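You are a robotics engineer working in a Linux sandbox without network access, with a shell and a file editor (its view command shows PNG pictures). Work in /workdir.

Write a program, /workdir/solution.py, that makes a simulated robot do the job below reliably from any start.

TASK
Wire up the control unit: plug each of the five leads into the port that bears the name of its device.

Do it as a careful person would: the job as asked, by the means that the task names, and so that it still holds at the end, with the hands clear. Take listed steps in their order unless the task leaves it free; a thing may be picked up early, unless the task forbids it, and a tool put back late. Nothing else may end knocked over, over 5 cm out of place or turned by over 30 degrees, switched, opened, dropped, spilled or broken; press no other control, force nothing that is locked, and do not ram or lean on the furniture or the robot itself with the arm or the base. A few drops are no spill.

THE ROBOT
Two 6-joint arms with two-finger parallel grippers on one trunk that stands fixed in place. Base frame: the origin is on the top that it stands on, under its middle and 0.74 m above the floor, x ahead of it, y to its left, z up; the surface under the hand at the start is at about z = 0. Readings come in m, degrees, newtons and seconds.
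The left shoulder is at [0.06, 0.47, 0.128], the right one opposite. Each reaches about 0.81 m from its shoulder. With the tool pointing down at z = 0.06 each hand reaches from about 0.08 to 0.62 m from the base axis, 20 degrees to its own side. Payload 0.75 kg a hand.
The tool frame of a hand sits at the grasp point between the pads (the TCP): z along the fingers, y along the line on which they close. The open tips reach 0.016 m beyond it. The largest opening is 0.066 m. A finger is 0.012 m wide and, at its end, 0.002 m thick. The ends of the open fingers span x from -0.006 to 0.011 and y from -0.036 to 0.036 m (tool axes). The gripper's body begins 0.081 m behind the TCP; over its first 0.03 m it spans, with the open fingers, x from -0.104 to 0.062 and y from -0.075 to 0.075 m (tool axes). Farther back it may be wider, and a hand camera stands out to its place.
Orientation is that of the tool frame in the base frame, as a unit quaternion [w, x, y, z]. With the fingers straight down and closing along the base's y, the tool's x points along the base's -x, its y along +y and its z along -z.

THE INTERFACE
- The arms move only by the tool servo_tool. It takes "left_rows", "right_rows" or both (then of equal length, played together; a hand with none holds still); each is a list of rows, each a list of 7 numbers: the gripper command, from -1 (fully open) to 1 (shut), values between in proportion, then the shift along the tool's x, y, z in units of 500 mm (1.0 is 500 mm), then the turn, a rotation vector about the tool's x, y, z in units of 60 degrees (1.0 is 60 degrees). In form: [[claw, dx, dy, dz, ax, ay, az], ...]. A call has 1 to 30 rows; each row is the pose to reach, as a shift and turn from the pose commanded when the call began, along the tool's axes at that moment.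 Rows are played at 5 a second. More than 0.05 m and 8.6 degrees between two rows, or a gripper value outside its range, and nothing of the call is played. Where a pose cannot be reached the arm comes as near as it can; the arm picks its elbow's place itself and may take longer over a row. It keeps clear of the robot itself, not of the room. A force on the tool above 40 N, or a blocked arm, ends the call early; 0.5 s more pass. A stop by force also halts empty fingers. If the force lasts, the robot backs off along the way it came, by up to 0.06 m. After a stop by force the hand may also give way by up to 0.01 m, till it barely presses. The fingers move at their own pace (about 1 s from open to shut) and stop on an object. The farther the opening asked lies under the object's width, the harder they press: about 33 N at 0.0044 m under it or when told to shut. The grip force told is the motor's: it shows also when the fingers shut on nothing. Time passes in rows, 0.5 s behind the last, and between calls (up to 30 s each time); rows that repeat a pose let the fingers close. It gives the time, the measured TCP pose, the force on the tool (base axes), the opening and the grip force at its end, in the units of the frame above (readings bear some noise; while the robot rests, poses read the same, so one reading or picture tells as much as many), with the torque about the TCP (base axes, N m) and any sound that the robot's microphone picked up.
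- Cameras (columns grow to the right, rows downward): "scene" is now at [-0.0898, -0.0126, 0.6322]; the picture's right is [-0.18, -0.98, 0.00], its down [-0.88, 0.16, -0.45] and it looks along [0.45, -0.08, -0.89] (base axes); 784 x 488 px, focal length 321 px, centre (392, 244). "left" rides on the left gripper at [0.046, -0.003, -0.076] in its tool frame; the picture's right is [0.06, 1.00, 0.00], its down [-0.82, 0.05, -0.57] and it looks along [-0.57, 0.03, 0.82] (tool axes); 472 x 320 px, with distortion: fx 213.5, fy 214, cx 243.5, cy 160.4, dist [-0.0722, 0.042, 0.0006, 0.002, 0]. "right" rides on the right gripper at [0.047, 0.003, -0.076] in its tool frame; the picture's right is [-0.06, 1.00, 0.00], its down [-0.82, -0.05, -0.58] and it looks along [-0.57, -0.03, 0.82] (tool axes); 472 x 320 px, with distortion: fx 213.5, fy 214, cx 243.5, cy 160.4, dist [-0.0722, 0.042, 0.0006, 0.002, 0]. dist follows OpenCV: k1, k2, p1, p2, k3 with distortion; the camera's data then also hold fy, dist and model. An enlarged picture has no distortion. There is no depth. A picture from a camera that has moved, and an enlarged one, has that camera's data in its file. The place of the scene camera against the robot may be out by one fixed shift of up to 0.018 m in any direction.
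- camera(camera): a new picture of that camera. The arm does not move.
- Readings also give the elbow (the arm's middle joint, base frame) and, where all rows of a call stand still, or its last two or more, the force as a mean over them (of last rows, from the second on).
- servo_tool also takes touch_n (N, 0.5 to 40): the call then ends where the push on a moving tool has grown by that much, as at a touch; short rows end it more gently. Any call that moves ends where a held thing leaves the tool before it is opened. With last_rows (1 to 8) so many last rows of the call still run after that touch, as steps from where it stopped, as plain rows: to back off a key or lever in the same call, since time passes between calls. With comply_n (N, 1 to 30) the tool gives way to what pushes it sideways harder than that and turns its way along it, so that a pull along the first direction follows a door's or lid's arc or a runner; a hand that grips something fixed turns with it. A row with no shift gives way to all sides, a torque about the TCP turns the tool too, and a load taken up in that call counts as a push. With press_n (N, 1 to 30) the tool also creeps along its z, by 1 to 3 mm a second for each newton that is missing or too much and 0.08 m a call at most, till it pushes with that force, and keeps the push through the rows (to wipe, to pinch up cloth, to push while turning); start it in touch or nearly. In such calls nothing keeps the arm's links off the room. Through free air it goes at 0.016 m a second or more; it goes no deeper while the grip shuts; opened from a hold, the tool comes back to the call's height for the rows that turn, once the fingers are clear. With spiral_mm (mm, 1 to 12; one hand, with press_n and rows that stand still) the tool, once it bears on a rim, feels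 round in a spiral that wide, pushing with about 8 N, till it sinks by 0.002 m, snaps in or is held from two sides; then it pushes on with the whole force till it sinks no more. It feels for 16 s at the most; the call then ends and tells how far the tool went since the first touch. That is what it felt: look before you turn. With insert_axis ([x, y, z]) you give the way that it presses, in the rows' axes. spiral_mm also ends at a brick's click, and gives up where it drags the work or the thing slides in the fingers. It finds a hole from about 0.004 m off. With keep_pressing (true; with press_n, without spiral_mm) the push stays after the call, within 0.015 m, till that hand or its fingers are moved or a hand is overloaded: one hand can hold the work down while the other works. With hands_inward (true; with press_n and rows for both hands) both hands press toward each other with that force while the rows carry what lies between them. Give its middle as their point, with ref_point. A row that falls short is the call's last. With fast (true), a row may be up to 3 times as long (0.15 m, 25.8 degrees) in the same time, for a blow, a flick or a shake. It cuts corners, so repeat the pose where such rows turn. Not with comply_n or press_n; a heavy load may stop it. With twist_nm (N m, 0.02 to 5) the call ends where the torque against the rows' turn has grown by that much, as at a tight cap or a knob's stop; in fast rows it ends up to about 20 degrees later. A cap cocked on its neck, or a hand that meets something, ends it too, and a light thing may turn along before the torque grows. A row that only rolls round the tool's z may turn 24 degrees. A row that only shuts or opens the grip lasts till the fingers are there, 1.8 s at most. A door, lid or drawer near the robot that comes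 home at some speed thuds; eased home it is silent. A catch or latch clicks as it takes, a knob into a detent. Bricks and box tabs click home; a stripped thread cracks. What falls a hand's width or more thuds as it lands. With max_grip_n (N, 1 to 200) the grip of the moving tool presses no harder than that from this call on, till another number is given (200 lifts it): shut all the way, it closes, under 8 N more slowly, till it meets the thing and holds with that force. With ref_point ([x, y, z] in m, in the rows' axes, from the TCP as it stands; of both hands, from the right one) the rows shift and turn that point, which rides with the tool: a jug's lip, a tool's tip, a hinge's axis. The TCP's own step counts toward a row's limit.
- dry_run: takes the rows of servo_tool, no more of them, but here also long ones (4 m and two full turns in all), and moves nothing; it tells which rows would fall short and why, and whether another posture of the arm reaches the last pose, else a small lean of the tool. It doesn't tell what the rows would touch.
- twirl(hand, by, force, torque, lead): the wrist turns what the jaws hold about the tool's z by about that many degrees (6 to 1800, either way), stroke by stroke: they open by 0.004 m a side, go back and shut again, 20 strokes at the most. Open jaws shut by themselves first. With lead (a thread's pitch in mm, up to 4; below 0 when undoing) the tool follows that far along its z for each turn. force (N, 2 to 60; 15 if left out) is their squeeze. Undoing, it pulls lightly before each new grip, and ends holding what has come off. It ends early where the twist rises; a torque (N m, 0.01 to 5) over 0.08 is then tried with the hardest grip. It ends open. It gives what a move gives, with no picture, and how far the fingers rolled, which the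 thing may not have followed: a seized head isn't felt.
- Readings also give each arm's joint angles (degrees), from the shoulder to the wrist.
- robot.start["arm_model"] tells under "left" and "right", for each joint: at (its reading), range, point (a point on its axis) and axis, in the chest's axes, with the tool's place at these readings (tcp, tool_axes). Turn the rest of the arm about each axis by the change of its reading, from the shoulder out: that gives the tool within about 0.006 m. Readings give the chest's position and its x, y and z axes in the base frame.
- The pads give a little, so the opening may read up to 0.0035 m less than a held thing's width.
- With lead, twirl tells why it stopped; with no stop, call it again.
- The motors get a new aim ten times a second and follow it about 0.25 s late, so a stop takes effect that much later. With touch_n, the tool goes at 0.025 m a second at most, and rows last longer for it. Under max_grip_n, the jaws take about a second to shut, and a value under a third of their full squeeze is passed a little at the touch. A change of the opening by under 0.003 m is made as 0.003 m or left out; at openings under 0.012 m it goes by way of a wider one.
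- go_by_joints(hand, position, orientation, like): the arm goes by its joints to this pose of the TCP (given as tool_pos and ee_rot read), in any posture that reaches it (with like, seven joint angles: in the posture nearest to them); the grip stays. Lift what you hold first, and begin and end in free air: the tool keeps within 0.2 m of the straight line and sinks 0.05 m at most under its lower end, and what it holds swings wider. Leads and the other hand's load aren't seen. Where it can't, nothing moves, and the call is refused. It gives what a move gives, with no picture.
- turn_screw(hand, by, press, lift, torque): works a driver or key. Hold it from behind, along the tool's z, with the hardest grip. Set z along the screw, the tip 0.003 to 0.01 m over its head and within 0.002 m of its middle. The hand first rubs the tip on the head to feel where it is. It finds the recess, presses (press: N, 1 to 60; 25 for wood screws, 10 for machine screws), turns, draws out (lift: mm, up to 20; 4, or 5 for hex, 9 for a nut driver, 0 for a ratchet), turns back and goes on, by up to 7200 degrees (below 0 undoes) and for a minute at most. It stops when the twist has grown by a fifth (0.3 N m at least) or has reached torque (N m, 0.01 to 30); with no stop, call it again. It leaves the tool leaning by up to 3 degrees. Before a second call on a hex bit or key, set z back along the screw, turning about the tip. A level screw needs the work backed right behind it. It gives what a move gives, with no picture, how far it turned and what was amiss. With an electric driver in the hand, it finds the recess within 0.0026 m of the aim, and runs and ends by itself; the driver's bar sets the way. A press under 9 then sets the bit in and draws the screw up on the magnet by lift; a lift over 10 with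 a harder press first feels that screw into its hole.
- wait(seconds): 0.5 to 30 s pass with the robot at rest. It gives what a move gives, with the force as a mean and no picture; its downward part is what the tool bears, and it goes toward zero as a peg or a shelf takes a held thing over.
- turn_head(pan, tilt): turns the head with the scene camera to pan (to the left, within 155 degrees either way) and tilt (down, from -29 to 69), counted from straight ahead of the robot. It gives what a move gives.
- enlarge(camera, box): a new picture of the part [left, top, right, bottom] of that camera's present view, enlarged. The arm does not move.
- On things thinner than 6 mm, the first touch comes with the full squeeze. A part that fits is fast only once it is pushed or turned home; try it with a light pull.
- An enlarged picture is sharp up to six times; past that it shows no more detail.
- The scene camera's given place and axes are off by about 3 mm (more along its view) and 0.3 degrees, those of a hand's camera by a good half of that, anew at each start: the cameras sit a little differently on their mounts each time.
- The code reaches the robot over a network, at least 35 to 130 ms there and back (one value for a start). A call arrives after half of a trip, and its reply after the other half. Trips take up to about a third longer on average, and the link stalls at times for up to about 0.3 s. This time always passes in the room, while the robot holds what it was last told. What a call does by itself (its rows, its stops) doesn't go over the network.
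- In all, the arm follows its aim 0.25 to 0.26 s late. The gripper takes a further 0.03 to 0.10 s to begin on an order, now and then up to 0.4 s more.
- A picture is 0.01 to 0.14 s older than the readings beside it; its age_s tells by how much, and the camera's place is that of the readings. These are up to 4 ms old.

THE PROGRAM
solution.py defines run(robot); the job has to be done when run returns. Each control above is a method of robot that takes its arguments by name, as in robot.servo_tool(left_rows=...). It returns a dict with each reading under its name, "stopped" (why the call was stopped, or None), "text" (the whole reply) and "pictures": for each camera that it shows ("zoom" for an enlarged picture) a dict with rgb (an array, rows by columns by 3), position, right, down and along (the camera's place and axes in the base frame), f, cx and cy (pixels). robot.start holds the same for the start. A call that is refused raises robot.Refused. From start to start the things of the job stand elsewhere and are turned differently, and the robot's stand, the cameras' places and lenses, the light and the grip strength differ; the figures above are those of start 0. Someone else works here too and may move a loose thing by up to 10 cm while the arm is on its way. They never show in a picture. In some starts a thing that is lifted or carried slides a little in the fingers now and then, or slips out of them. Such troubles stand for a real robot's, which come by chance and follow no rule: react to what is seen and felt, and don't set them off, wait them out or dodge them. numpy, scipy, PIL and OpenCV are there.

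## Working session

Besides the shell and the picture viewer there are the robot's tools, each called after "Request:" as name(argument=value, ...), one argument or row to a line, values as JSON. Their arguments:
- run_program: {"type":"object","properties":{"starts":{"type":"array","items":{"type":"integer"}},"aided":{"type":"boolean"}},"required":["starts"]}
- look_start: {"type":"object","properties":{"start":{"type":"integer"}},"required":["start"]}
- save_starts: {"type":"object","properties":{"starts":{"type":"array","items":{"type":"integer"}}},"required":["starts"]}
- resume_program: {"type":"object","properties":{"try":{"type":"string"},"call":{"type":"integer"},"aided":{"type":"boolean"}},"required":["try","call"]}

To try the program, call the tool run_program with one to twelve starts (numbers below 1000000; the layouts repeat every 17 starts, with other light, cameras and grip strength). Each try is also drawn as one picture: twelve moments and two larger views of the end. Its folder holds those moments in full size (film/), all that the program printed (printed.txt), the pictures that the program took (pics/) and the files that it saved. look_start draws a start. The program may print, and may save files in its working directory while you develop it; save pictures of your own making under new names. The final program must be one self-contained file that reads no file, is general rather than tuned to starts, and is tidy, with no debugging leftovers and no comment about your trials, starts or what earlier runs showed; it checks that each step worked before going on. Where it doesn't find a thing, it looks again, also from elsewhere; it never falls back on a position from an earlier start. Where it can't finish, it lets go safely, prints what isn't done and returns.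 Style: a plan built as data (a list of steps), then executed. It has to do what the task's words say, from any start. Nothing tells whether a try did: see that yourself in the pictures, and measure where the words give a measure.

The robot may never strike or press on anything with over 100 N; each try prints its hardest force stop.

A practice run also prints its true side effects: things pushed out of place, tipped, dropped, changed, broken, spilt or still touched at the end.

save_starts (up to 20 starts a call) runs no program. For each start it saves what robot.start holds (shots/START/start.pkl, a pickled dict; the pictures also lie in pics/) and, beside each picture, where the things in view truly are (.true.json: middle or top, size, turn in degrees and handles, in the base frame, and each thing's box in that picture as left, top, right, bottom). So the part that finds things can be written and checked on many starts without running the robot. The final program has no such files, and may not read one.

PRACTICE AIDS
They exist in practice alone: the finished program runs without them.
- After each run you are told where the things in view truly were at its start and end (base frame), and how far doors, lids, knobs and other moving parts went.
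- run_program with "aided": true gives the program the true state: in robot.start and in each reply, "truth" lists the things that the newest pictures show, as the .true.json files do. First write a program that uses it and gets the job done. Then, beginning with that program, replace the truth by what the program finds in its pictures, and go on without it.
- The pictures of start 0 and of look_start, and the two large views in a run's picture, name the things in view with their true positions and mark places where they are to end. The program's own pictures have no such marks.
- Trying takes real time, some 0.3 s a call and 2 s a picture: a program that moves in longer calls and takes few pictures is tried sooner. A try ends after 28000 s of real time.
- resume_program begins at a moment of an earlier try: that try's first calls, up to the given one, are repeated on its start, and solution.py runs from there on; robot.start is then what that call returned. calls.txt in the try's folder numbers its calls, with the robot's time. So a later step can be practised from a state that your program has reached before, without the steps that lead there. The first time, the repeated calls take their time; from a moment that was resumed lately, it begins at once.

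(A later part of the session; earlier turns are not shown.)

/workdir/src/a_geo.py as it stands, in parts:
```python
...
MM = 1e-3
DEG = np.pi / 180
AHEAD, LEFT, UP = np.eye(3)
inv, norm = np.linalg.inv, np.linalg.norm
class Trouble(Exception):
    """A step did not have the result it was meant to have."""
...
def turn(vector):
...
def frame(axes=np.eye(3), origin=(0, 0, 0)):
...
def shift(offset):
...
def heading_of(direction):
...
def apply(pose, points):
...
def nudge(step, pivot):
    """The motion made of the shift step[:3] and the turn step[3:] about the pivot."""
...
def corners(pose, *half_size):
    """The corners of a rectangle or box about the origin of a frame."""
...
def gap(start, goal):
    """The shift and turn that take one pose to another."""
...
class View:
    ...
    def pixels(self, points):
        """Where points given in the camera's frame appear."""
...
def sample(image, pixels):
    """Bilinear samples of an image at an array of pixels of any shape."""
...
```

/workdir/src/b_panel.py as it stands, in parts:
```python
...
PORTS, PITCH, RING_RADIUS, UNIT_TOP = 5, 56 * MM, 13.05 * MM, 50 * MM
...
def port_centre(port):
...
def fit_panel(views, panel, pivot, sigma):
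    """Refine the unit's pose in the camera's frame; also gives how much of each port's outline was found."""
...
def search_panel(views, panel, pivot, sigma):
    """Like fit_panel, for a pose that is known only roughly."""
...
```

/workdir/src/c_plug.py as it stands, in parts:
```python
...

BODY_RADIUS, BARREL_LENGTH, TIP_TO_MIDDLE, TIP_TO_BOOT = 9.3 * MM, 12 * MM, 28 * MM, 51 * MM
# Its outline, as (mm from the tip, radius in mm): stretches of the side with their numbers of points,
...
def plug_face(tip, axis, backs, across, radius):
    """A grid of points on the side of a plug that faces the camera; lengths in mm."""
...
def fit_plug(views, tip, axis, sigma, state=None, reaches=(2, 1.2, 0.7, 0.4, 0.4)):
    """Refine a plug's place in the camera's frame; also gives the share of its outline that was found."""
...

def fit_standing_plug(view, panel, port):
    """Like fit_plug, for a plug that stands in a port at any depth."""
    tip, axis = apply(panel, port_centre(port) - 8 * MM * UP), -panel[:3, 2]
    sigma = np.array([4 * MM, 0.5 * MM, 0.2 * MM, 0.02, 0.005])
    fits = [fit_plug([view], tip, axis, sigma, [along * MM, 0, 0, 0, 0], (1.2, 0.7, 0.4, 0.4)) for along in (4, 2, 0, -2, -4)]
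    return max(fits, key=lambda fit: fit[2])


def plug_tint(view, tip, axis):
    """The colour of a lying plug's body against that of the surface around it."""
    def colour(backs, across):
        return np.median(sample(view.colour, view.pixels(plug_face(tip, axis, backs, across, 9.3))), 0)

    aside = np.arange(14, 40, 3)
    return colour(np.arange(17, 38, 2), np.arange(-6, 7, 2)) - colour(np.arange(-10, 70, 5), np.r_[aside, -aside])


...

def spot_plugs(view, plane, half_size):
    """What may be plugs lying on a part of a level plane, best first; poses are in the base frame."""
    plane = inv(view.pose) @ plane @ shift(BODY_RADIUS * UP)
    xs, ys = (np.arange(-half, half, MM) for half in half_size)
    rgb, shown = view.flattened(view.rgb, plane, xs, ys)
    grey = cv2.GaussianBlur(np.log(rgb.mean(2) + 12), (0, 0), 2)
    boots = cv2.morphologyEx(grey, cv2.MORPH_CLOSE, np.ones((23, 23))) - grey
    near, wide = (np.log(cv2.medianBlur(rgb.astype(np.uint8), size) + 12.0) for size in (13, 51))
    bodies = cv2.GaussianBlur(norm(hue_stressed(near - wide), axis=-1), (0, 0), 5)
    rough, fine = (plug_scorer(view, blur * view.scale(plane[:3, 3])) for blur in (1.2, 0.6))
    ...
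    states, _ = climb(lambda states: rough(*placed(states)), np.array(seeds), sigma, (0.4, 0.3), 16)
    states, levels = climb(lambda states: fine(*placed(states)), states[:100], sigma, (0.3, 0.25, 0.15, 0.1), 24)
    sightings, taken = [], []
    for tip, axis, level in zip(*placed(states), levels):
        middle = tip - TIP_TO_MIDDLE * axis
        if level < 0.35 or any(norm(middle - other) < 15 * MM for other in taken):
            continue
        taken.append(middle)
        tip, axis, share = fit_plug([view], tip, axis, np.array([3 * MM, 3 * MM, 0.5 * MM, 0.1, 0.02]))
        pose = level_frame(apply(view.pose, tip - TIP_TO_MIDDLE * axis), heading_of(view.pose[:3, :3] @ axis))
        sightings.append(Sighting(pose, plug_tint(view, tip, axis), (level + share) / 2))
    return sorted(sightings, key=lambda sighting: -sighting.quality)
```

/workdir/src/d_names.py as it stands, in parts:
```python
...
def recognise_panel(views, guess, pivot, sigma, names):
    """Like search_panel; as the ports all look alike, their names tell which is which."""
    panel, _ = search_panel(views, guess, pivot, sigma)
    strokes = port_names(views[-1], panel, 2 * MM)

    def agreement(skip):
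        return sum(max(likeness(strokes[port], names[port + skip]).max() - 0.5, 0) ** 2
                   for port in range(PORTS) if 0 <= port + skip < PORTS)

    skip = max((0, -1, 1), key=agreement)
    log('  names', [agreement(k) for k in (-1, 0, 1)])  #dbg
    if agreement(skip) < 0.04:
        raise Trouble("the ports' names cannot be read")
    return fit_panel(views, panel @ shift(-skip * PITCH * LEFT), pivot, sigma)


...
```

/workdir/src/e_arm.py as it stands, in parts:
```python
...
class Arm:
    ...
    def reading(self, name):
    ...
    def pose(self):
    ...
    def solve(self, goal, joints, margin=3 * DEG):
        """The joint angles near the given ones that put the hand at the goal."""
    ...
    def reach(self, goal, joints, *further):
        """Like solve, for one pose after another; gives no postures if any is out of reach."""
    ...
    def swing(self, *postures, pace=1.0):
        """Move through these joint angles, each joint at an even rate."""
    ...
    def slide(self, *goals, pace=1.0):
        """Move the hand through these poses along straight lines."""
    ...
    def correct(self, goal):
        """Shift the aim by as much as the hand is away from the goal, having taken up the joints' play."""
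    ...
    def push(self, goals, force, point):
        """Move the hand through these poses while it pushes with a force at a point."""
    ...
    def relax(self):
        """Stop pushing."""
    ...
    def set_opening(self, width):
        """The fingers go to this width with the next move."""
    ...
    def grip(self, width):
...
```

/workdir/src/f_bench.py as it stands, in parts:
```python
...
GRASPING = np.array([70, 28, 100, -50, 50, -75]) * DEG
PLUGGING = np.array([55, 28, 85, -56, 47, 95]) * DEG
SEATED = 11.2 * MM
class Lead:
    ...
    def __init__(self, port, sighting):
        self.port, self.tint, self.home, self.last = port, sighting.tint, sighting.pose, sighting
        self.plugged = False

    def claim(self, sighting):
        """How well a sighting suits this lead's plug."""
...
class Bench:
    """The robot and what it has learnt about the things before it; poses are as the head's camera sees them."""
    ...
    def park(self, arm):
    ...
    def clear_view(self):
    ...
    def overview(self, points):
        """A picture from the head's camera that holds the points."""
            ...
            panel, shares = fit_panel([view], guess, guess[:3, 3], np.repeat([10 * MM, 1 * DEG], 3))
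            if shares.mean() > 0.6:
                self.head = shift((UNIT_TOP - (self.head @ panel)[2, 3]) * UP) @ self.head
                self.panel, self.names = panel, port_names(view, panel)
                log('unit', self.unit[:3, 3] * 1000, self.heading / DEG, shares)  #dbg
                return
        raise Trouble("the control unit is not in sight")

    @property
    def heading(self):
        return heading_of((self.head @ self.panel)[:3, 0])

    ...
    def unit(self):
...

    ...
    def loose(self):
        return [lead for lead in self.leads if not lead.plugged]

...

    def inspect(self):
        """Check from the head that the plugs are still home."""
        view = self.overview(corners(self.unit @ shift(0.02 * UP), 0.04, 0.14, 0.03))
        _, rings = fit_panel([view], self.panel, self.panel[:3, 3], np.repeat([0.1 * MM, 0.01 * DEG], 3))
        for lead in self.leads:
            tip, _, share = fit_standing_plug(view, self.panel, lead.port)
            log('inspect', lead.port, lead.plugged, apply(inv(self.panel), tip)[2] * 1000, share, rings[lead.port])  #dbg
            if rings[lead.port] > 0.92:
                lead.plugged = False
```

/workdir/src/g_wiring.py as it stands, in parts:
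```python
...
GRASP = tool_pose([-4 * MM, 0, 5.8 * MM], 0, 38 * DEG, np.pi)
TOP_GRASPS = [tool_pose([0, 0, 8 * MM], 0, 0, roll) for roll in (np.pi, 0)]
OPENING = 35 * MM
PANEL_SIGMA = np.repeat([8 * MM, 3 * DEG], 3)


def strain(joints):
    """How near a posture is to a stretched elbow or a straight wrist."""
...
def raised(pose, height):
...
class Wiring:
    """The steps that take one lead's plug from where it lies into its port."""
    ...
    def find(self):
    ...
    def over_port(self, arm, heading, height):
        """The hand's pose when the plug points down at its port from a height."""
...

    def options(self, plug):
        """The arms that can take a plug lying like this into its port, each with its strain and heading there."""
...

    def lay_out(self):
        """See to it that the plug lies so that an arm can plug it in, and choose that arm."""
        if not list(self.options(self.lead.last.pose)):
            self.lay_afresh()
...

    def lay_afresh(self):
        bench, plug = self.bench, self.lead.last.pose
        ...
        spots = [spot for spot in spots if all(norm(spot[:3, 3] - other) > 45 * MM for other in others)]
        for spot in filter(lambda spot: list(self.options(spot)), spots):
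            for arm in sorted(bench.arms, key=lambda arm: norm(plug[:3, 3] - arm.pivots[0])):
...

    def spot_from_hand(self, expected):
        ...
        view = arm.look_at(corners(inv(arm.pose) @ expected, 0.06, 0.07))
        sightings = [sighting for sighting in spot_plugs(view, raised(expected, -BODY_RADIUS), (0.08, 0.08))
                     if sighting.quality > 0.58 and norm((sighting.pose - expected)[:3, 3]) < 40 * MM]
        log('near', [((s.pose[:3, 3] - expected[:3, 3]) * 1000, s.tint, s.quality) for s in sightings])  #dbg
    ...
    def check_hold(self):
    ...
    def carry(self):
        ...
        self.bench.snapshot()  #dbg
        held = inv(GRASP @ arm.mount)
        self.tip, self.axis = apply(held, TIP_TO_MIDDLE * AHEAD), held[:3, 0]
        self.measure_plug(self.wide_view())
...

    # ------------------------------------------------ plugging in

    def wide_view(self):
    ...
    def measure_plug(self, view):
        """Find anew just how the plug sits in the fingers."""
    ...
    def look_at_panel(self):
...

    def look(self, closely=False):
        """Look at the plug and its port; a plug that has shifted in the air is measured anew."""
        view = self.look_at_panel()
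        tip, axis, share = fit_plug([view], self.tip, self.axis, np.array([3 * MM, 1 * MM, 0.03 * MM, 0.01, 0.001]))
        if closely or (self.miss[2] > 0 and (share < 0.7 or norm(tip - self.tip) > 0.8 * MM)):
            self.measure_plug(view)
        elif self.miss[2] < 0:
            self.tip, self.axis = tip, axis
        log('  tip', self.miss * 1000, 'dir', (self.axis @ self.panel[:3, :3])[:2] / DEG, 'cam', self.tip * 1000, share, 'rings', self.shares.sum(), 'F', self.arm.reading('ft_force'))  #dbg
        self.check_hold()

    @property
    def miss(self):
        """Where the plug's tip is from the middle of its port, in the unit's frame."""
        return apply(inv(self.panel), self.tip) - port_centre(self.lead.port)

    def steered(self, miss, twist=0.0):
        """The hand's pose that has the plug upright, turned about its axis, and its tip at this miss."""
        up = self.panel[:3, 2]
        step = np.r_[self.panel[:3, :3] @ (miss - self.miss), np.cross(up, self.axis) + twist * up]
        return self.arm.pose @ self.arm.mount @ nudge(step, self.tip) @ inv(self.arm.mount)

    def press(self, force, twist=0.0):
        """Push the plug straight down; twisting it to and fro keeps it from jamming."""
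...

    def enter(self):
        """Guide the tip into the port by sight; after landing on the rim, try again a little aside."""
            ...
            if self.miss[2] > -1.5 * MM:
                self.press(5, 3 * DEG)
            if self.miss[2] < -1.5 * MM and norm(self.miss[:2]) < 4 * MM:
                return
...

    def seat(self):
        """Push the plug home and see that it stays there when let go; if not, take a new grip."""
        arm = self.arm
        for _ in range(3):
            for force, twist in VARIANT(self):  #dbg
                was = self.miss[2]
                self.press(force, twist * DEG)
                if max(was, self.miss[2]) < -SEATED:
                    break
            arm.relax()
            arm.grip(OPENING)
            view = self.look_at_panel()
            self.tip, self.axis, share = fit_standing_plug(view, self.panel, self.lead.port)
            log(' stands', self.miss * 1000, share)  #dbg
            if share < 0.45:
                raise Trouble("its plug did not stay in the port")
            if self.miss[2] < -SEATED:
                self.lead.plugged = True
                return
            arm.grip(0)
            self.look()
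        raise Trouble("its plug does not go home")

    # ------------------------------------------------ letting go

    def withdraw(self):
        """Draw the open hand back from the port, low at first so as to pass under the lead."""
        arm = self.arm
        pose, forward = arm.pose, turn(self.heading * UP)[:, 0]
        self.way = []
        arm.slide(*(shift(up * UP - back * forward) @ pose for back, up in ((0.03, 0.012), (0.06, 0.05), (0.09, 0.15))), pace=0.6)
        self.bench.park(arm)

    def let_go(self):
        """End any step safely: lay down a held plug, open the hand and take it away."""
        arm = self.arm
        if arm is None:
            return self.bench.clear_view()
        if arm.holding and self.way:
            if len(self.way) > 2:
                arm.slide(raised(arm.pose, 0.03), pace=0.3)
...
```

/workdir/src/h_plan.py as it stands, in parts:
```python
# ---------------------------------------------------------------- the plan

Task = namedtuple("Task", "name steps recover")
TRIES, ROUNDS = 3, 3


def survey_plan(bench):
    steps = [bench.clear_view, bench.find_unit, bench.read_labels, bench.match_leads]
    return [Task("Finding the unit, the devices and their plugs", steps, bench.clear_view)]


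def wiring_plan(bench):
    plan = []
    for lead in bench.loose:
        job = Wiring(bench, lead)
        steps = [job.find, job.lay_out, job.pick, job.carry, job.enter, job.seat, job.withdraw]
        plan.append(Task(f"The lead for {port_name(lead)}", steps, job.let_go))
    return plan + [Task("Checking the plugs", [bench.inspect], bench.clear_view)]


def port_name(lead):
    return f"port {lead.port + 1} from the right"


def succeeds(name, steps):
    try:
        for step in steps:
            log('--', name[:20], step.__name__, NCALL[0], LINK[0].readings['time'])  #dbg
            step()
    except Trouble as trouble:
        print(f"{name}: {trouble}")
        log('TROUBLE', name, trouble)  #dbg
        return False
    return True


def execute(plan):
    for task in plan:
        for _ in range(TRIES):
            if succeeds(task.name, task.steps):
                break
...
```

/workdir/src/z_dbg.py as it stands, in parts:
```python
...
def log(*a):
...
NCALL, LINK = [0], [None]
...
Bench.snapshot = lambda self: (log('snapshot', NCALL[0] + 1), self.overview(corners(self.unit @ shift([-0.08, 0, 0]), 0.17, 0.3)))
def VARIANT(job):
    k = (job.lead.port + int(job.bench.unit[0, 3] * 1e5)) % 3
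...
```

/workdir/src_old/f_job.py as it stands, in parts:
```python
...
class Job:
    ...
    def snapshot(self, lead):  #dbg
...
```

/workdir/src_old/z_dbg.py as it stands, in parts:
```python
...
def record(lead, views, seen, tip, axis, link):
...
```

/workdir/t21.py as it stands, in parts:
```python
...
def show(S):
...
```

```bash
cd /workdir && python3 - <<'E'
import re
def sub(f, old, new):
    s=open(f).read(); assert s.count(old)==1,(f,old,s.count(old)); open(f,'w').write(s.replace(old,new))
def between(f, a, b, new):
    s=open(f).read(); i=s.index(a); j=s.index(b,i) if b else len(s); open(f,'w').write(s[:i]+new+s[j:])

between('src/c_plug.py','def fit_standing_plug','def plug_tint','''def standing_depth(view, panel, port):
    """How deep a plug stands in a port, told by the two ends of its dark boot; None if they do not show."""
    depths = np.arange(0, 14, 0.2) * MM
    tips = apply(panel, port_centre(port) - np.outer(depths, UP))
    light = cv2.GaussianBlur(np.log(view.rgb.max(2) + 12), (0, 0), 0.7)

    def level(back, radius):
        points = plug_face(tips, -panel[:3, 2], [back - 0.5, back + 0.5], [-1.2, 0, 1.2], radius)
        return sample(light, view.pixels(points)).mean(-1)

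    contrast = level(45, 6) - level(47.5, 4.6) + level(57.5, 2.3) - level(54.5, 3.6)
    log('  boot', port, depths[contrast.argmax()] * 1000, contrast.max())  #dbg
    record('boot', panel=panel, port=port)  #dbg
    return depths[contrast.argmax()] if contrast.max() > 0.7 else None


''')
sub('src/c_plug.py','BODY_RADIUS, BARREL_LENGTH, TIP_TO_MIDDLE, TIP_TO_BOOT = 9.3 * MM, 12 * MM, 28 * MM, 51 * MM','BODY_RADIUS, TIP_TO_MIDDLE, TIP_TO_BOOT = 9.3 * MM, 28 * MM, 51 * MM')
sub('src/c_plug.py','''def spot_plugs(view, plane, half_size):
    """What may be plugs lying on a part of a level plane, best first; poses are in the base frame."""''','''def spot_plugs(view, plane, half_size, doubt=0.5 * MM):
    """What may be plugs lying on part of a plane whose height is in some doubt, best first, in the base frame."""''')
sub('src/c_plug.py','np.array([3 * MM, 3 * MM, 0.5 * MM, 0.1, 0.02])','np.array([3 * MM, 3 * MM, doubt, 0.1, 0.02])')

between('src/d_names.py','    skip = max((0, -1, 1), key=agreement)','    return fit_panel(views, panel @ shift(-skip','''    log('  names', [agreement(k) for k in (-1, 0, 1)], norm(apply(panel @ inv(guess), pivot) - pivot) * 1000)  #dbg
    as_guessed = norm(apply(panel @ inv(guess), pivot) - pivot) < PITCH / 3
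    support, skip = max((agreement(skip) + 0.06 * (as_guessed and skip == 0), skip) for skip in (-1, 0, 1))
    if support < 0.06 or shares.sum() < 1:
        raise Trouble("the ports cannot be made out")
''')
sub('src/d_names.py','panel, _ = search_panel(views, guess, pivot, sigma)','panel, shares = search_panel(views, guess, pivot, sigma)')

sub('src/f_bench.py','''        self.plugged = False

    def claim''','''        self.depth = None  # how deep the plug stands in its port
        self.setbacks = 0

    @property
    def plugged(self):
        return self.depth is not None and self.depth > SEATED

    def claim''')
sub('src/f_bench.py','return [lead for lead in self.leads if not lead.plugged]','return [lead for lead in self.leads if lead.depth is None]')
between('src/f_bench.py','    def inspect(self):',None,'''    def inspect(self):
        """Check from the head that the plugs stand in their ports as they were left."""
        view = self.overview(corners(self.unit @ shift(0.02 * UP), 0.04, 0.14, 0.03))
        _, rings = fit_panel([view], self.panel, self.panel[:3, 3], np.repeat([0.1 * MM, 0.01 * DEG], 3))
        log('inspect', rings, [lead.port for lead in self.leads if lead.depth])  #dbg
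        for lead in self.leads:
            if lead.depth: standing_depth(view, self.panel, lead.port)  #dbg
            if rings[lead.port] > 0.92:
                lead.depth = None


''')

g='src/g_wiring.py'
between(g,'    def options(self, plug):','    def lay_out','''    def ways_in(self, arm):
        """The headings with which an arm can work at the port, each with its strain."""
        for slant in np.arange(-25, 26, 5) * DEG:
            heading = self.bench.heading + slant
            low, high = (self.over_port(arm, heading, height) for height in (-0.015, 0.08))
            if postures := arm.reach(low, PLUGGING, high):
                yield max(map(strain, postures)) + (slant / (15 * DEG)) ** 2, arm, heading

    def options(self, plug):
        """Like ways_in, for the arms that can also take a plug that lies like this."""
        place = inv(self.bench.unit) @ plug
        if place[0, 3] > -0.05 or abs(heading_of(place[:3, 0])) > 70 * DEG:
            return []
        options = []
        for arm in self.bench.arms:
            grasp = shift(arm.offset) @ plug @ GRASP
            if postures := arm.reach(grasp, GRASPING, raised(grasp, 0.12)):
                options += [(cost + max(map(strain, postures)), *way) for cost, *way in self.ways_in(arm)]
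        return [option for option in options if option[0] < 14]

    def choose(self, options):
        if not options:
            raise Trouble("neither arm can work its plug into the port")
        cost, self.arm, self.heading = min(options, key=lambda option: option[0])
        log('arm', self.arm.side, cost, (self.heading - self.bench.heading) / DEG, self.arm.offset * 1000)  #dbg

''')
between(g,'        if not list(self.options(self.lead.last.pose)):','    def lay_afresh','''        if not self.options(self.lead.last.pose):
            self.lay_afresh()
            self.find()
        self.choose(self.options(self.lead.last.pose))

''')
sub(g,'filter(lambda spot: list(self.options(spot)), spots)','filter(self.options, spots)')
sub(g,'(0.08, 0.08))\n                     if sighting.quality > 0.58','(0.08, 0.08), 6 * MM)\n                     if sighting.quality > 0.55')
between(g,'        held = inv(GRASP @ arm.mount)\n','    # ------------------------------------------------ plugging in','''        meant = self.expect_plug()
        self.measure_plug(self.wide_view())
        slid = apply(inv(meant), self.tip - TIP_TO_MIDDLE * self.axis)
        log(' slid', slid * 1000)  #dbg
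        if abs(slid[0]) > 10 * MM or abs(slid[2]) > 6 * MM or self.axis @ meant[:3, 0] < np.cos(18 * DEG):
            raise Trouble("its plug has slid too far in the fingers")
        arm.slide(raised(self.over_port(arm, self.heading, 0.025), slid[0]), pace=0.5)
        self.find_port()

    def expect_plug(self):
        """Take the plug to be where it is meant to sit in the fingers, and give that pose."""
        meant = inv(GRASP @ self.arm.mount)
        self.tip, self.axis = apply(meant, TIP_TO_MIDDLE * AHEAD), meant[:3, 0]
        return meant

    def find_port(self):
        arm, bench, view = self.arm, self.bench, self.wide_view()
        guess = inv(view.pose) @ shift(arm.offset) @ bench.unit
        port = port_centre(self.lead.port)
        self.panel, _ = recognise_panel([view], guess, apply(guess, port), PANEL_SIGMA, bench.names)
        self.seen_from = view.pose
        log(' offset', arm.offset * 1000, (apply(view.pose @ self.panel, port) - apply(bench.unit, port)) * 1000, gap(guess, self.panel)[3:] / DEG)  #dbg
        arm.offset = apply(view.pose @ self.panel, port) - apply(bench.unit, port)

''')
between(g,'    def look(self, closely=False):','    @property\n    def miss','''    def look(self, closely=False):
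        """Look at the plug and its port; a plug that has shifted in the air is measured anew."""
        self.check_hold()
        view = self.look_at_panel()
        tip, axis, share = fit_plug([view], self.tip, self.axis, np.array([3 * MM, 1 * MM, 0.03 * MM, 0.01, 0.001]))
        if closely or (self.miss[2] > 0 and (share < 0.7 or norm(tip - self.tip) > 0.8 * MM)):
            self.measure_plug(view)
        elif self.miss[2] < 0:
            self.tip, self.axis = tip, axis
        log('  tip', self.miss * 1000, 'dir', (self.axis @ self.panel[:3, :3])[:2] / DEG, 'cam', self.tip * 1000, share, 'rings', self.shares.sum(), 'F', self.arm.reading('ft_force'))  #dbg

    def gauge(self):
        """See how deep the plug stands in its port."""
        view = self.look_at_panel()
        depth = standing_depth(view, self.panel, self.lead.port)
        if depth is None:
            raise Trouble("its plug is not seen to stand in the port")
        self.tip = apply(self.panel, port_centre(self.lead.port) - depth * UP)
        self.lead.depth = depth if depth > STANDS else None
        log('  in', depth * 1000, 'dir', (self.axis @ self.panel[:3, :3])[:2] / DEG, 'cam', self.tip * 1000, 'rings', self.shares.sum(), 'F', self.arm.reading('ft_force'))  #dbg
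        return depth

''')
between(g,'    def steered(self, miss, twist=0.0):','    def enter','''    def steered(self, miss, wiggle=(0, 0, 0)):
        """The hand's pose that has the plug's tip at this miss and its axis upright, but for a wiggle."""
        axes = self.panel[:3, :3]
        step = np.r_[axes @ (miss - self.miss), np.cross(axes[:, 2], self.axis) + axes @ wiggle]
        return self.arm.pose @ self.arm.mount @ nudge(step, self.tip) @ inv(self.arm.mount)

    def press(self, force, wiggle):
        """Push the plug straight down; wiggling it keeps it from jamming."""
        arm = self.arm
        camera = arm.pose @ arm.mount
        goals = [self.steered(self.miss * UP, part * np.array(wiggle) * DEG) for part in (0, 1, -1, 0)]
        arm.push(goals, -force * (camera @ self.panel)[:3, 2], apply(camera, self.tip))
        log('  press', force, wiggle)  #dbg

''')
sub(g,'''                self.press(5, 3 * DEG)
''','''                self.press(5, (0, 0, 3))
                self.look()
''')
between(g,'    def seat(self):',None,'''    def seat(self):
        """Push the plug home and see that it stays there when let go; if not, take a new grip."""
        arm = self.arm
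        for _ in range(3):
            for force, wiggle in VARIANT(self):  #dbg
                self.press(force, wiggle)
                if self.gauge() > SEATED + 0.3 * MM:
                    break
            arm.relax()
            if self.lead.depth is None:
                break
            arm.grip(OPENING)
            self.gauge()
            if self.lead.plugged:
                return
            self.regrip()
        raise Trouble("its plug does not go home")

    def regrip(self):
        """Bring the open fingers to their place on the standing plug, and shut them."""
        for _ in range(2):
            depth = self.gauge()
            self.expect_plug()
            self.arm.correct(self.steered(-depth * UP))
        self.arm.grip(0)
        self.check_hold()
        self.gauge()
        self.axis = -self.panel[:3, 2]

    def way_out(self, pose):
        """Poses that lead back from one at the port, low at first so as to pass under the lead."""
        forward = turn(self.heading * UP)[:, 0]
        return [shift(up * UP - back * forward) @ pose for back, up in ((0.03, 0.012), (0.06, 0.05), (0.09, 0.15))]

    def return_to_port(self):
        """Bring an open hand up to a plug that stands in its port."""
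        self.choose([way for arm in self.bench.arms for way in self.ways_in(arm)])
        arm, depth = self.arm, self.lead.depth
        _, near, far = self.way_out(self.over_port(arm, self.heading, -depth))
        arm.set_opening(OPENING)
        arm.swing(arm.solve(far, PLUGGING))
        arm.slide(near, pace=0.6)
        self.expect_plug()
        self.find_port()
        arm.correct(self.way_out(self.steered(-depth * UP))[0])
        self.look_at_panel()
        arm.correct(self.steered(-depth * UP))

    # ------------------------------------------------ letting go

    def withdraw(self):
        self.arm.slide(*self.way_out(self.arm.pose), pace=0.6)
        self.bench.park(self.arm)

    def lay_down(self):
        """Carry the plug back along its way, and lower it onto the table."""
        arm = self.arm
        if len(self.way) > 2:
            arm.slide(raised(arm.pose, 0.03), pace=0.3)
        arm.swing(*self.way[:0:-1])
        del self.way[1:]
        for height in (0.02, 0.002):
            arm.correct(raised(arm.forward(self.way[0])[0], height))

    def let_go(self):
        """End any step safely: lay down a plug that would not stand, open the hand and take it away."""
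        arm = self.arm
        if arm is None:
            return self.bench.clear_view()
        if arm.holding and self.way and self.lead.depth is None:
            self.lay_down()
        arm.relax()
        arm.grip(OPENING)
        if self.lead.depth is not None or len(self.way) > 2:
            return self.withdraw()
        for height in (0.12, 0.06):
            if arm.reach(raised(arm.pose, height), arm.joints):
                arm.slide(raised(arm.pose, height), pace=0.6)
                break
        self.bench.park(arm)


''')
sub(g,'OPENING = 35 * MM\n','OPENING = 35 * MM\nSTANDS = 6 * MM  # from this depth on, a plug stays in its port when it is let go\n')

open('src/h_plan.py','w').write('''# ---------------------------------------------------------------- the plan

Step = namedtuple("Step", "action recovery lead")
MOST_PLANS, MOST_SETBACKS = 25, 7


def make_plan(bench):
    """The steps that remain; a lead that keeps giving trouble is put off, and at last given up."""
    if not bench.leads:
        actions = [bench.clear_view, bench.find_unit, bench.read_labels, bench.match_leads]
        return [Step(action, bench.clear_view, None) for action in actions]
    plan = []
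    for lead in sorted(bench.leads, key=lambda lead: lead.setbacks // 3):
        if not lead.plugged and lead.setbacks < MOST_SETBACKS:
            job = Wiring(bench, lead)
            if lead.depth is None:
                actions = [job.find, job.lay_out, job.pick, job.carry, job.enter]
            else:
                actions = [job.return_to_port, job.regrip]
            plan += [Step(action, job.let_go, lead) for action in actions + [job.seat, job.withdraw]]
            plan.append(Step(bench.inspect, bench.clear_view, lead))
    return plan


def subject(lead):
    return f"the lead for port {lead.port + 1} from the right" if lead else "the first look"


def succeeds(action, lead):
    try:
        log('--', lead.port if lead else '', action.__name__, NCALL[0], LINK[0].readings['time'])  #dbg
        action()
    except Trouble as trouble:
        print(f"Trouble with {subject(lead)}: {trouble}.")
        log('TROUBLE', trouble)  #dbg
        return False
    return True


def execute(plan):
    """Take the steps in turn, up to the first that fails."""
    for step in plan:
        if not succeeds(step.action, step.lead):
            any(succeeds(step.recovery, step.lead) for _ in range(3))
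            if step.lead:
                step.lead.setbacks += 1
            return


def run(robot):
    bench = Bench(robot)
    for _ in range(MOST_PLANS):
        execute(make_plan(bench))
    if not bench.leads:
        print("Not done: no lead is plugged in.")
    for lead in bench.leads:
        if not lead.plugged:
            print(f"Not done: {subject(lead)} is not plugged in.")
    bench.snapshot()  #dbg
''')
between('src/z_dbg.py','def VARIANT',None,'''def record(kind, **data):
    with open('rec.pkl', 'ab') as f: pickle.dump(dict(kind=kind, call=NCALL[0], **data), f)
def VARIANT(job):
    k = (job.lead.port + int(job.bench.unit[0, 3] * 1e5)) % 3
    log(' variant', k, job.arm.side)
    w = ((0, 0, 5), (0, 2, 0), (0, 2, 5))[k]
    return [(f, w) for f in (9, 12, 15, 18, 21)] + [(21, (0, 3, 0)), (24, (2, 0, 8)), (24, (0, 3, 8))]
''')
E
./build.sh
```

```text
1397 solution.py
```

Request:
run_program(
  starts=[2,3,4,5,6,7,8,9],
)

```text
start 2: the program ran to its end; ended at 308 s after 260 calls; force stops 0; side effects: none; picture: runs/014_start2/film.png
truly, at the start (base frame, m): grey lead middle [0.18, -0.181, 0.003]; grey plug middle [0.323, 0.037, 0.009], turned 88.0 degrees; yellow lead middle [0.204, -0.172, 0.004]; yellow plug middle [0.29, -0.035, 0.009], turned 86.0 degrees; white lead middle [0.274, -0.147, 0.004]; white plug middle [0.347, -0.087, 0.01], turned 84.0 degrees; blue lead middle [0.302, 0.267, 0.004]; blue plug middle [0.349, 0.184, 0.01], turned 76.0 degrees; orange lead middle [0.258, 0.301, 0.003]; orange plug middle [0.353, 0.119, 0.009], turned 78.0 degrees; spare stop button middle [0.45, -0.299, 0.05], slid to 0.0 (shut 0.0, open 0.008); spare pedal middle [0.53, 0.396, 0.036], turned to -0.0 degrees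 (shut 0.0, open 11.0)
truly, at the end (base frame, m): grey lead middle [0.335, -0.139, 0.034]; grey plug middle [0.482, 0.142, 0.066], turned -83.0 degrees; yellow lead middle [0.389, -0.107, 0.048]; yellow plug middle [0.458, -0.081, 0.066], turned -85.0 degrees; white lead middle [0.403, -0.065, 0.038]; white plug middle [0.464, -0.025, 0.066], turned -87.0 degrees; blue lead middle [0.42, 0.139, 0.036]; blue plug middle [0.476, 0.086, 0.066], turned -100.0 degrees; orange lead middle [0.4, 0.153, 0.034]; orange plug middle [0.47, 0.03, 0.066], turned -105.0 degrees; spare stop button middle [0.45, -0.299, 0.05], slid to 0.0 (shut 0.0, open 0.008); spare pedal middle [0.53, 0.396, 0.036], turned to -0.0 degrees (shut 0.0, open 11.0)
truly, parts that move: spare stop button slides from 0 (shut) to 8 (open) mm: 0 at the start, 0 to 0 on the way, 0 at the end; spare pedal turns from 0 (shut) to 11 (open) degrees: -0 at the start, -0 to -0 on the way, -0 at the end

start 3: the program ran to its end; ended at 470 s after 352 calls; force stops 0; side effects: none; picture: runs/014_start3/film.png
truly, at the start (base frame, m): grey lead middle [0.221, -0.165, 0.003]; grey plug middle [0.371, 0.089, 0.009], turned 92.0 degrees; yellow lead middle [0.246, -0.153, 0.004]; yellow plug middle [0.341, -0.019, 0.009], turned 81.0 degrees; white lead middle [0.301, -0.127, 0.004]; white plug middle [0.37, -0.063, 0.01], turned 89.0 degrees; blue lead middle [0.304, 0.265, 0.004]; blue plug middle [0.359, 0.168, 0.01], turned 86.0 degrees; orange lead middle [0.263, 0.316, 0.004]; orange plug middle [0.379, 0.127, 0.009], turned 89.0 degrees; spare stop button middle [0.487, -0.267, 0.05], slid to 0.0 (shut 0.0, open 0.008); spare pedal middle [0.521, 0.432, 0.036],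 turned to -0.0 degrees (shut 0.0, open 11.0)
truly, at the end (base frame, m): grey lead middle [0.357, -0.114, 0.035]; grey plug middle [0.49, 0.175, 0.066], turned -82.0 degrees; yellow lead middle [0.385, -0.092, 0.037]; yellow plug middle [0.48, -0.049, 0.066], turned -70.0 degrees; white lead middle [0.425, -0.036, 0.037]; white plug middle [0.483, 0.007, 0.066], turned -62.0 degrees; blue lead middle [0.426, 0.171, 0.034]; blue plug middle [0.487, 0.119, 0.066], turned -107.0 degrees; orange lead middle [0.398, 0.179, 0.03]; orange plug middle [0.485, 0.063, 0.066], turned -112.0 degrees; spare pedal middle [0.521, 0.432, 0.036], turned to -0.0 degrees (shut 0.0, open 11.0); spare stop button middle [0.487, -0.267, 0.05], slid to 0.0 (shut 0.0, open 0.008)
truly, parts that move: spare stop button slides from 0 (shut) to 8 (open) mm: 0 at the start, 0 to 0 on the way, 0 at the end; spare pedal turns from 0 (shut) to 11 (open) degrees: -0 at the start, -0 to -0 on the way, -0 at the end
Trouble with the lead for port 5 from the right: the fingers do not get down beside its plug.
Trouble with the lead for port 5 from the right: the fingers do not get down beside its plug.
Trouble with the lead for port 5 from the right: the fingers do not get down beside its plug.

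start 4: the program ran to its end; ended at 819 s after 575 calls; force stops 0; side effects: none; picture: runs/014_start4/film.png
truly, at the start (base frame, m): grey lead middle [0.237, -0.224, 0.003]; grey plug middle [0.349, 0.014, 0.009], turned 88.0 degrees; yellow lead middle [0.267, -0.209, 0.004]; yellow plug middle [0.348, -0.059, 0.009], turned 92.0 degrees; white lead middle [0.307, -0.191, 0.004]; white plug middle [0.335, -0.112, 0.01], turned 93.0 degrees; blue lead middle [0.306, 0.233, 0.004]; blue plug middle [0.372, 0.174, 0.01], turned 91.0 degrees; orange lead middle [0.267, 0.255, 0.004]; orange plug middle [0.394, 0.07, 0.009], turned 98.0 degrees; spare stop button middle [0.519, -0.309, 0.05], slid to 0.0 (shut 0.0, open 0.008); spare pedal middle [0.513, 0.391, 0.036], turned to -0.0 degrees (shut 0.0, open 11.0)
truly, at the end (base frame, m): grey lead middle [0.237, -0.224, 0.003]; grey plug middle [0.349, 0.014, 0.009], turned 88.0 degrees; yellow lead middle [0.437, -0.124, 0.053]; yellow plug middle [0.499, -0.092, 0.066], turned -90.0 degrees; white lead middle [0.454, -0.077, 0.046]; white plug middle [0.499, -0.036, 0.066], turned -96.0 degrees; blue lead middle [0.306, 0.233, 0.004]; blue plug middle [0.372, 0.174, 0.01], turned 91.0 degrees; orange lead middle [0.267, 0.255, 0.004]; orange plug middle [0.394, 0.07, 0.009], turned 98.0 degrees; spare pedal middle [0.513, 0.391, 0.036], turned to -0.0 degrees (shut 0.0, open 11.0); spare stop button middle [0.519, -0.309, 0.05], slid to 0.0 (shut 0.0, open 0.008)
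truly, parts that move: spare stop button slides from 0 (shut) to 8 (open) mm: 0 at the start, 0 to 0 on the way, 0 at the end; spare pedal turns from 0 (shut) to 11 (open) degrees: -0 at the start, -0 to -0 on the way, -0 at the end
Trouble with the lead for port 4 from the right: the fingers do not get down beside its plug.
Trouble with the lead for port 4 from the right: the fingers do not get down beside its plug.
Trouble with the lead for port 4 from the right: the fingers do not get down beside its plug.
Trouble with the lead for port 3 from the right: the fingers do not get down beside its plug.
Trouble with the lead for port 3 from the right: the fingers do not get down beside its plug.
Trouble with the lead for port 3 from the right: the fingers do not get down beside its plug.
Trouble with the lead for port 5 from the right: the fingers do not get down beside its plug.
Trouble with the lead for port 5 from the right: the fingers do not get down beside its plug.
Trouble with the lead for port 5 from the right: the fingers do not get down beside its plug.
Trouble with the lead for port 4 from the right: the fingers do not get down beside its plug.
Trouble with the lead for port 4 from the right: the fingers do not get down beside its plug.
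Trouble with the lead for port 4 from the right: the fingers do not get down beside its plug.
Trouble with the lead for port 3 from the right: the fingers do not get down beside its plug.
Trouble with the lead for port 3 from the right: the fingers do not get down beside its plug.
Trouble with the lead for port 3 from the right: the fingers do not get down beside its plug.
Trouble with the lead for port 5 from the right: the fingers do not get down beside its plug.
Trouble with the lead for port 5 from the right: the fingers do not get down beside its plug.
Trouble with the lead for port 5 from the right: the fingers do not get down beside its plug.
Trouble with the lead for port 4 from the right: the fingers do not get down beside its plug.
Trouble with the lead for port 3 from the right: the fingers do not get down beside its plug.
Trouble with the lead for port 5 from the right: the fingers do not get down beside its plug.
Not done: the lead for port 4 from the right is not plugged in.
Not done: the lead for port 3 from the right is not plugged in.
Not done: the lead for port 5 from the right is not plugged in.

start 5: the program ran to its end; ended at 809 s after 573 calls; force stops 0; side effects: none; picture: runs/014_start5/film.png
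truly, at the start (base frame, m): grey lead middle [0.249, -0.264, 0.003]; grey plug middle [0.345, -0.041, 0.009], turned 90.0 degrees; yellow lead middle [0.281, -0.247, 0.004]; yellow plug middle [0.352, -0.094, 0.009], turned 96.0 degrees; white lead middle [0.324, -0.223, 0.004]; white plug middle [0.356, -0.145, 0.01], turned 93.0 degrees; blue lead middle [0.288, 0.204, 0.004]; blue plug middle [0.328, 0.129, 0.01], turned 89.0 degrees; orange lead middle [0.258, 0.23, 0.003]; orange plug middle [0.396, 0.089, 0.009], turned 97.0 degrees; spare stop button middle [0.538, -0.334, 0.05], slid to 0.0 (shut 0.0, open 0.008); spare pedal middle [0.502, 0.365, 0.036], turned to -0.0 degrees (shut 0.0, open 11.0)
truly, at the end (base frame, m): grey lead middle [0.249, -0.264, 0.003]; grey plug middle [0.345, -0.041, 0.009], turned 90.0 degrees; yellow lead middle [0.436, -0.157, 0.054]; yellow plug middle [0.51, -0.118, 0.066], turned -80.0 degrees; white lead middle [0.461, -0.106, 0.044]; white plug middle [0.507, -0.062, 0.066], turned -79.0 degrees; blue lead middle [0.288, 0.204, 0.004]; blue plug middle [0.328, 0.129, 0.01], turned 89.0 degrees; orange lead middle [0.258, 0.23, 0.003]; orange plug middle [0.396, 0.089, 0.009], turned 97.0 degrees; spare pedal middle [0.502, 0.365, 0.036], turned to -0.0 degrees (shut 0.0, open 11.0); spare stop button middle [0.538, -0.334, 0.05], slid to 0.0 (shut 0.0, open 0.008)
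truly, parts that move: spare stop button slides from 0 (shut) to 8 (open) mm: 0 at the start, 0 to 0 on the way, 0 at the end; spare pedal turns from 0 (shut) to 11 (open) degrees: -0 at the start, -0 to -0 on the way, -0 at the end
Trouble with the lead for port 4 from the right: the fingers do not get down beside its plug.
Trouble with the lead for port 4 from the right: the fingers do not get down beside its plug.
Trouble with the lead for port 4 from the right: the fingers do not get down beside its plug.
Trouble with the lead for port 3 from the right: the fingers do not get down beside its plug.
Trouble with the lead for port 3 from the right: the fingers do not get down beside its plug.
Trouble with the lead for port 3 from the right: the fingers do not get down beside its plug.
Trouble with the lead for port 5 from the right: the fingers do not get down beside its plug.
Trouble with the lead for port 5 from the right: the fingers do not get down beside its plug.
Trouble with the lead for port 5 from the right: the fingers do not get down beside its plug.
Trouble with the lead for port 4 from the right: the fingers do not get down beside its plug.
Trouble with the lead for port 4 from the right: the fingers do not get down beside its plug.
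Trouble with the lead for port 4 from the right: the fingers do not get down beside its plug.
Trouble with the lead for port 3 from the right: the fingers do not get down beside its plug.
Trouble with the lead for port 3 from the right: the fingers do not get down beside its plug.
Trouble with the lead for port 3 from the right: the fingers do not get down beside its plug.
Trouble with the lead for port 5 from the right: the fingers do not get down beside its plug.
Trouble with the lead for port 5 from the right: the fingers do not get down beside its plug.
Trouble with the lead for port 5 from the right: the fingers do not get down beside its plug.
Trouble with the lead for port 4 from the right: the fingers do not get down beside its plug.
Trouble with the lead for port 3 from the right: the fingers do not get down beside its plug.
Trouble with the lead for port 5 from the right: the fingers do not get down beside its plug.
Not done: the lead for port 4 from the right is not plugged in.
Not done: the lead for port 3 from the right is not plugged in.
Not done: the lead for port 5 from the right is not plugged in.

start 6: the program ran to its end; ended at 356 s after 287 calls; force stops 0; side effects: none; picture: runs/014_start6/film.png
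truly, at the start (base frame, m): grey lead middle [0.246, -0.163, 0.003]; grey plug middle [0.383, 0.095, 0.009], turned 92.0 degrees; yellow lead middle [0.287, -0.144, 0.004]; yellow plug middle [0.395, 0.025, 0.01], turned 88.0 degrees; white lead middle [0.32, -0.115, 0.004]; white plug middle [0.371, -0.024, 0.01], turned 93.0 degrees; blue lead middle [0.321, 0.275, 0.004]; blue plug middle [0.372, 0.178, 0.01], turned 83.0 degrees; orange lead middle [0.268, 0.318, 0.003]; orange plug middle [0.363, 0.137, 0.009], turned 92.0 degrees; spare stop button middle [0.516, -0.261, 0.05], slid to 0.0 (shut 0.0, open 0.008); spare pedal middle [0.537, 0.438, 0.036], turned to -0.0 degrees (shut 0.0, open 11.0)
truly, at the end (base frame, m): grey lead middle [0.384, -0.101, 0.036]; grey plug middle [0.511, 0.181, 0.066], turned -68.0 degrees; yellow lead middle [0.405, -0.087, 0.037]; yellow plug middle [0.505, -0.043, 0.066], turned -74.0 degrees; white lead middle [0.431, -0.057, 0.041]; white plug middle [0.507, 0.013, 0.066], turned -76.0 degrees; blue lead middle [0.453, 0.175, 0.04]; blue plug middle [0.51, 0.125, 0.066], turned -94.0 degrees; orange lead middle [0.419, 0.186, 0.034]; orange plug middle [0.508, 0.069, 0.066], turned -123.0 degrees; spare pedal middle [0.537, 0.438, 0.036], turned to -0.0 degrees (shut 0.0, open 11.0); spare stop button middle [0.516, -0.261, 0.05], slid to 0.0 (shut 0.0, open 0.008)
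truly, parts that move: spare stop button slides from 0 (shut) to 8 (open) mm: 0 at the start, 0 to 0 on the way, 0 at the end; spare pedal turns from 0 (shut) to 11 (open) degrees: -0 at the start, -0 to -0 on the way, -0 at the end

start 7: the program ran to its end; ended at 312 s after 255 calls; force stops 0; side effects: none; picture: runs/014_start7/film.png
truly, at the start (base frame, m): grey lead middle [0.229, -0.265, 0.003]; grey plug middle [0.302, 0.014, 0.009], turned 109.0 degrees; yellow lead middle [0.246, -0.245, 0.004]; yellow plug middle [0.285, -0.079, 0.01], turned 96.0 degrees; white lead middle [0.294, -0.212, 0.004]; white plug middle [0.327, -0.123, 0.01], turned 107.0 degrees; blue lead middle [0.21, 0.186, 0.004]; blue plug middle [0.291, 0.132, 0.01], turned 103.0 degrees; orange lead middle [0.136, 0.216, 0.003]; orange plug middle [0.263, 0.089, 0.009], turned 103.0 degrees; spare stop button middle [0.516, -0.298, 0.05], slid to 0.0 (shut 0.0, open 0.008); spare pedal middle [0.378, 0.388, 0.036], turned to -0.0 degrees (shut 0.0, open 11.0)
truly, at the end (base frame, m): grey lead middle [0.356, -0.18, 0.034]; grey plug middle [0.411, 0.132, 0.066], turned -68.0 degrees; yellow lead middle [0.394, -0.138, 0.047]; yellow plug middle [0.456, -0.088, 0.066], turned -75.0 degrees; white lead middle [0.4, -0.089, 0.038]; white plug middle [0.445, -0.033, 0.066], turned -68.0 degrees; blue lead middle [0.354, 0.11, 0.035]; blue plug middle [0.423, 0.077, 0.066], turned -93.0 degrees; orange lead middle [0.332, 0.115, 0.035]; orange plug middle [0.434, 0.022, 0.066], turned -89.0 degrees; spare pedal middle [0.378, 0.388, 0.036], turned to -0.0 degrees (shut 0.0, open 11.0); spare stop button middle [0.516, -0.298, 0.05], slid to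 0.0 (shut 0.0, open 0.008)
truly, parts that move: spare stop button slides from 0 (shut) to 8 (open) mm: 0 at the start, 0 to 0 on the way, 0 at the end; spare pedal turns from 0 (shut) to 11 (open) degrees: -0 at the start, -0 to -0 on the way, -0 at the end

start 8: the program ran to its end; ended at 328 s after 274 calls; force stops 0; side effects: none; picture: runs/014_start8/film.png
truly, at the start (base frame, m): grey lead middle [0.27, -0.277, 0.003]; grey plug middle [0.332, 0.008, 0.009], turned 111.0 degrees; yellow lead middle [0.307, -0.245, 0.004]; yellow plug middle [0.364, -0.059, 0.01], turned 97.0 degrees; white lead middle [0.347, -0.211, 0.004]; white plug middle [0.403, -0.131, 0.01], turned 102.0 degrees; blue lead middle [0.235, 0.187, 0.004]; blue plug middle [0.313, 0.148, 0.01], turned 104.0 degrees; orange lead middle [0.161, 0.202, 0.003]; orange plug middle [0.289, 0.074, 0.009], turned 100.0 degrees; spare stop button middle [0.56, -0.303, 0.05], slid to 0.0 (shut 0.0, open 0.008); spare pedal middle [0.403, 0.379, 0.036], turned to -0.0 degrees (shut 0.0, open 11.0)
truly, at the end (base frame, m): grey lead middle [0.396, -0.188, 0.034]; grey plug middle [0.443, 0.123, 0.066], turned -57.0 degrees; yellow lead middle [0.426, -0.151, 0.042]; yellow plug middle [0.494, -0.095, 0.066], turned -82.0 degrees; white lead middle [0.439, -0.098, 0.039]; white plug middle [0.481, -0.04, 0.066], turned -80.0 degrees; blue lead middle [0.388, 0.1, 0.039]; blue plug middle [0.456, 0.069, 0.066], turned -80.0 degrees; orange lead middle [0.364, 0.102, 0.034]; orange plug middle [0.468, 0.014, 0.067], turned -95.0 degrees; spare pedal middle [0.403, 0.379, 0.036], turned to -0.0 degrees (shut 0.0, open 11.0); spare stop button middle [0.56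, -0.303, 0.05], slid to 0.0 (shut 0.0, open 0.008)
truly, parts that move: spare stop button slides from 0 (shut) to 8 (open) mm: 0 at the start, 0 to 0 on the way, 0 at the end; spare pedal turns from 0 (shut) to 11 (open) degrees: -0 at the start, -0 to -0 on the way, -0 at the end

start 9: the program ran to its end; ended at 936 s after 700 calls; force stops 0; side effects: none; picture: runs/014_start9/film.png
truly, at the start (base frame, m): grey lead middle [0.23, -0.283, 0.003]; grey plug middle [0.308, -0.048, 0.009], turned 98.0 degrees; yellow lead middle [0.278, -0.264, 0.004]; yellow plug middle [0.363, -0.11, 0.01], turned 103.0 degrees; white lead middle [0.32, -0.247, 0.004]; white plug middle [0.371, -0.178, 0.01], turned 101.0 degrees; blue lead middle [0.266, 0.172, 0.004]; blue plug middle [0.329, 0.095, 0.01], turned 93.0 degrees; orange lead middle [0.223, 0.198, 0.004]; orange plug middle [0.357, 0.01, 0.009], turned 98.0 degrees; spare stop button middle [0.527, -0.341, 0.05], slid to 0.0 (shut 0.0, open 0.008); spare pedal middle [0.461, 0.356, 0.036], turned to -0.0 degrees (shut 0.0, open 11.0)
truly, at the end (base frame, m): grey lead middle [0.23, -0.283, 0.003]; grey plug middle [0.309, -0.048, 0.009], turned 99.0 degrees; yellow lead middle [0.406, -0.172, 0.049]; yellow plug middle [0.49, -0.126, 0.066], turned -67.0 degrees; white lead middle [0.434, -0.119, 0.039]; white plug middle [0.484, -0.07, 0.066], turned -71.0 degrees; blue lead middle [0.407, 0.078, 0.042]; blue plug middle [0.473, 0.04, 0.07], turned -119.0 degrees; orange lead middle [0.344, 0.172, 0.028]; orange plug middle [0.479, -0.013, 0.066], turned -85.0 degrees; spare pedal middle [0.461, 0.356, 0.036], turned to -0.0 degrees (shut 0.0, open 11.0); spare stop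 button middle [0.527, -0.341, 0.05], slid to 0.0 (shut 0.0, open 0.008)
truly, parts that move: spare stop button slides from 0 (shut) to 8 (open) mm: 0 at the start, 0 to 0 on the way, 0 at the end; spare pedal turns from 0 (shut) to 11 (open) degrees: -0 at the start, -0 to -0 on the way, -0 at the end
Trouble with the lead for port 4 from the right: the fingers do not get down beside its plug.
Trouble with the lead for port 4 from the right: the fingers do not get down beside its plug.
Trouble with the lead for port 4 from the right: the fingers do not get down beside its plug.
Trouble with the lead for port 5 from the right: the fingers do not get down beside its plug.
Trouble with the lead for port 5 from the right: the fingers do not get down beside its plug.
Trouble with the lead for port 5 from the right: the fingers do not get down beside its plug.
Trouble with the lead for port 4 from the right: the fingers do not get down beside its plug.
Trouble with the lead for port 4 from the right: its plug does not go home.
Trouble with the lead for port 4 from the right: its plug does not go home.
Trouble with the lead for port 5 from the right: the fingers do not get down beside its plug.
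Trouble with the lead for port 5 from the right: the fingers do not get down beside its plug.
Trouble with the lead for port 5 from the right: the fingers do not get down beside its plug.
Trouble with the lead for port 4 from the right: its plug does not go home.
Trouble with the lead for port 5 from the right: the fingers do not get down beside its plug.
Not done: the lead for port 4 from the right is not plugged in.
Not done: the lead for port 5 from the right is not plugged in.
```

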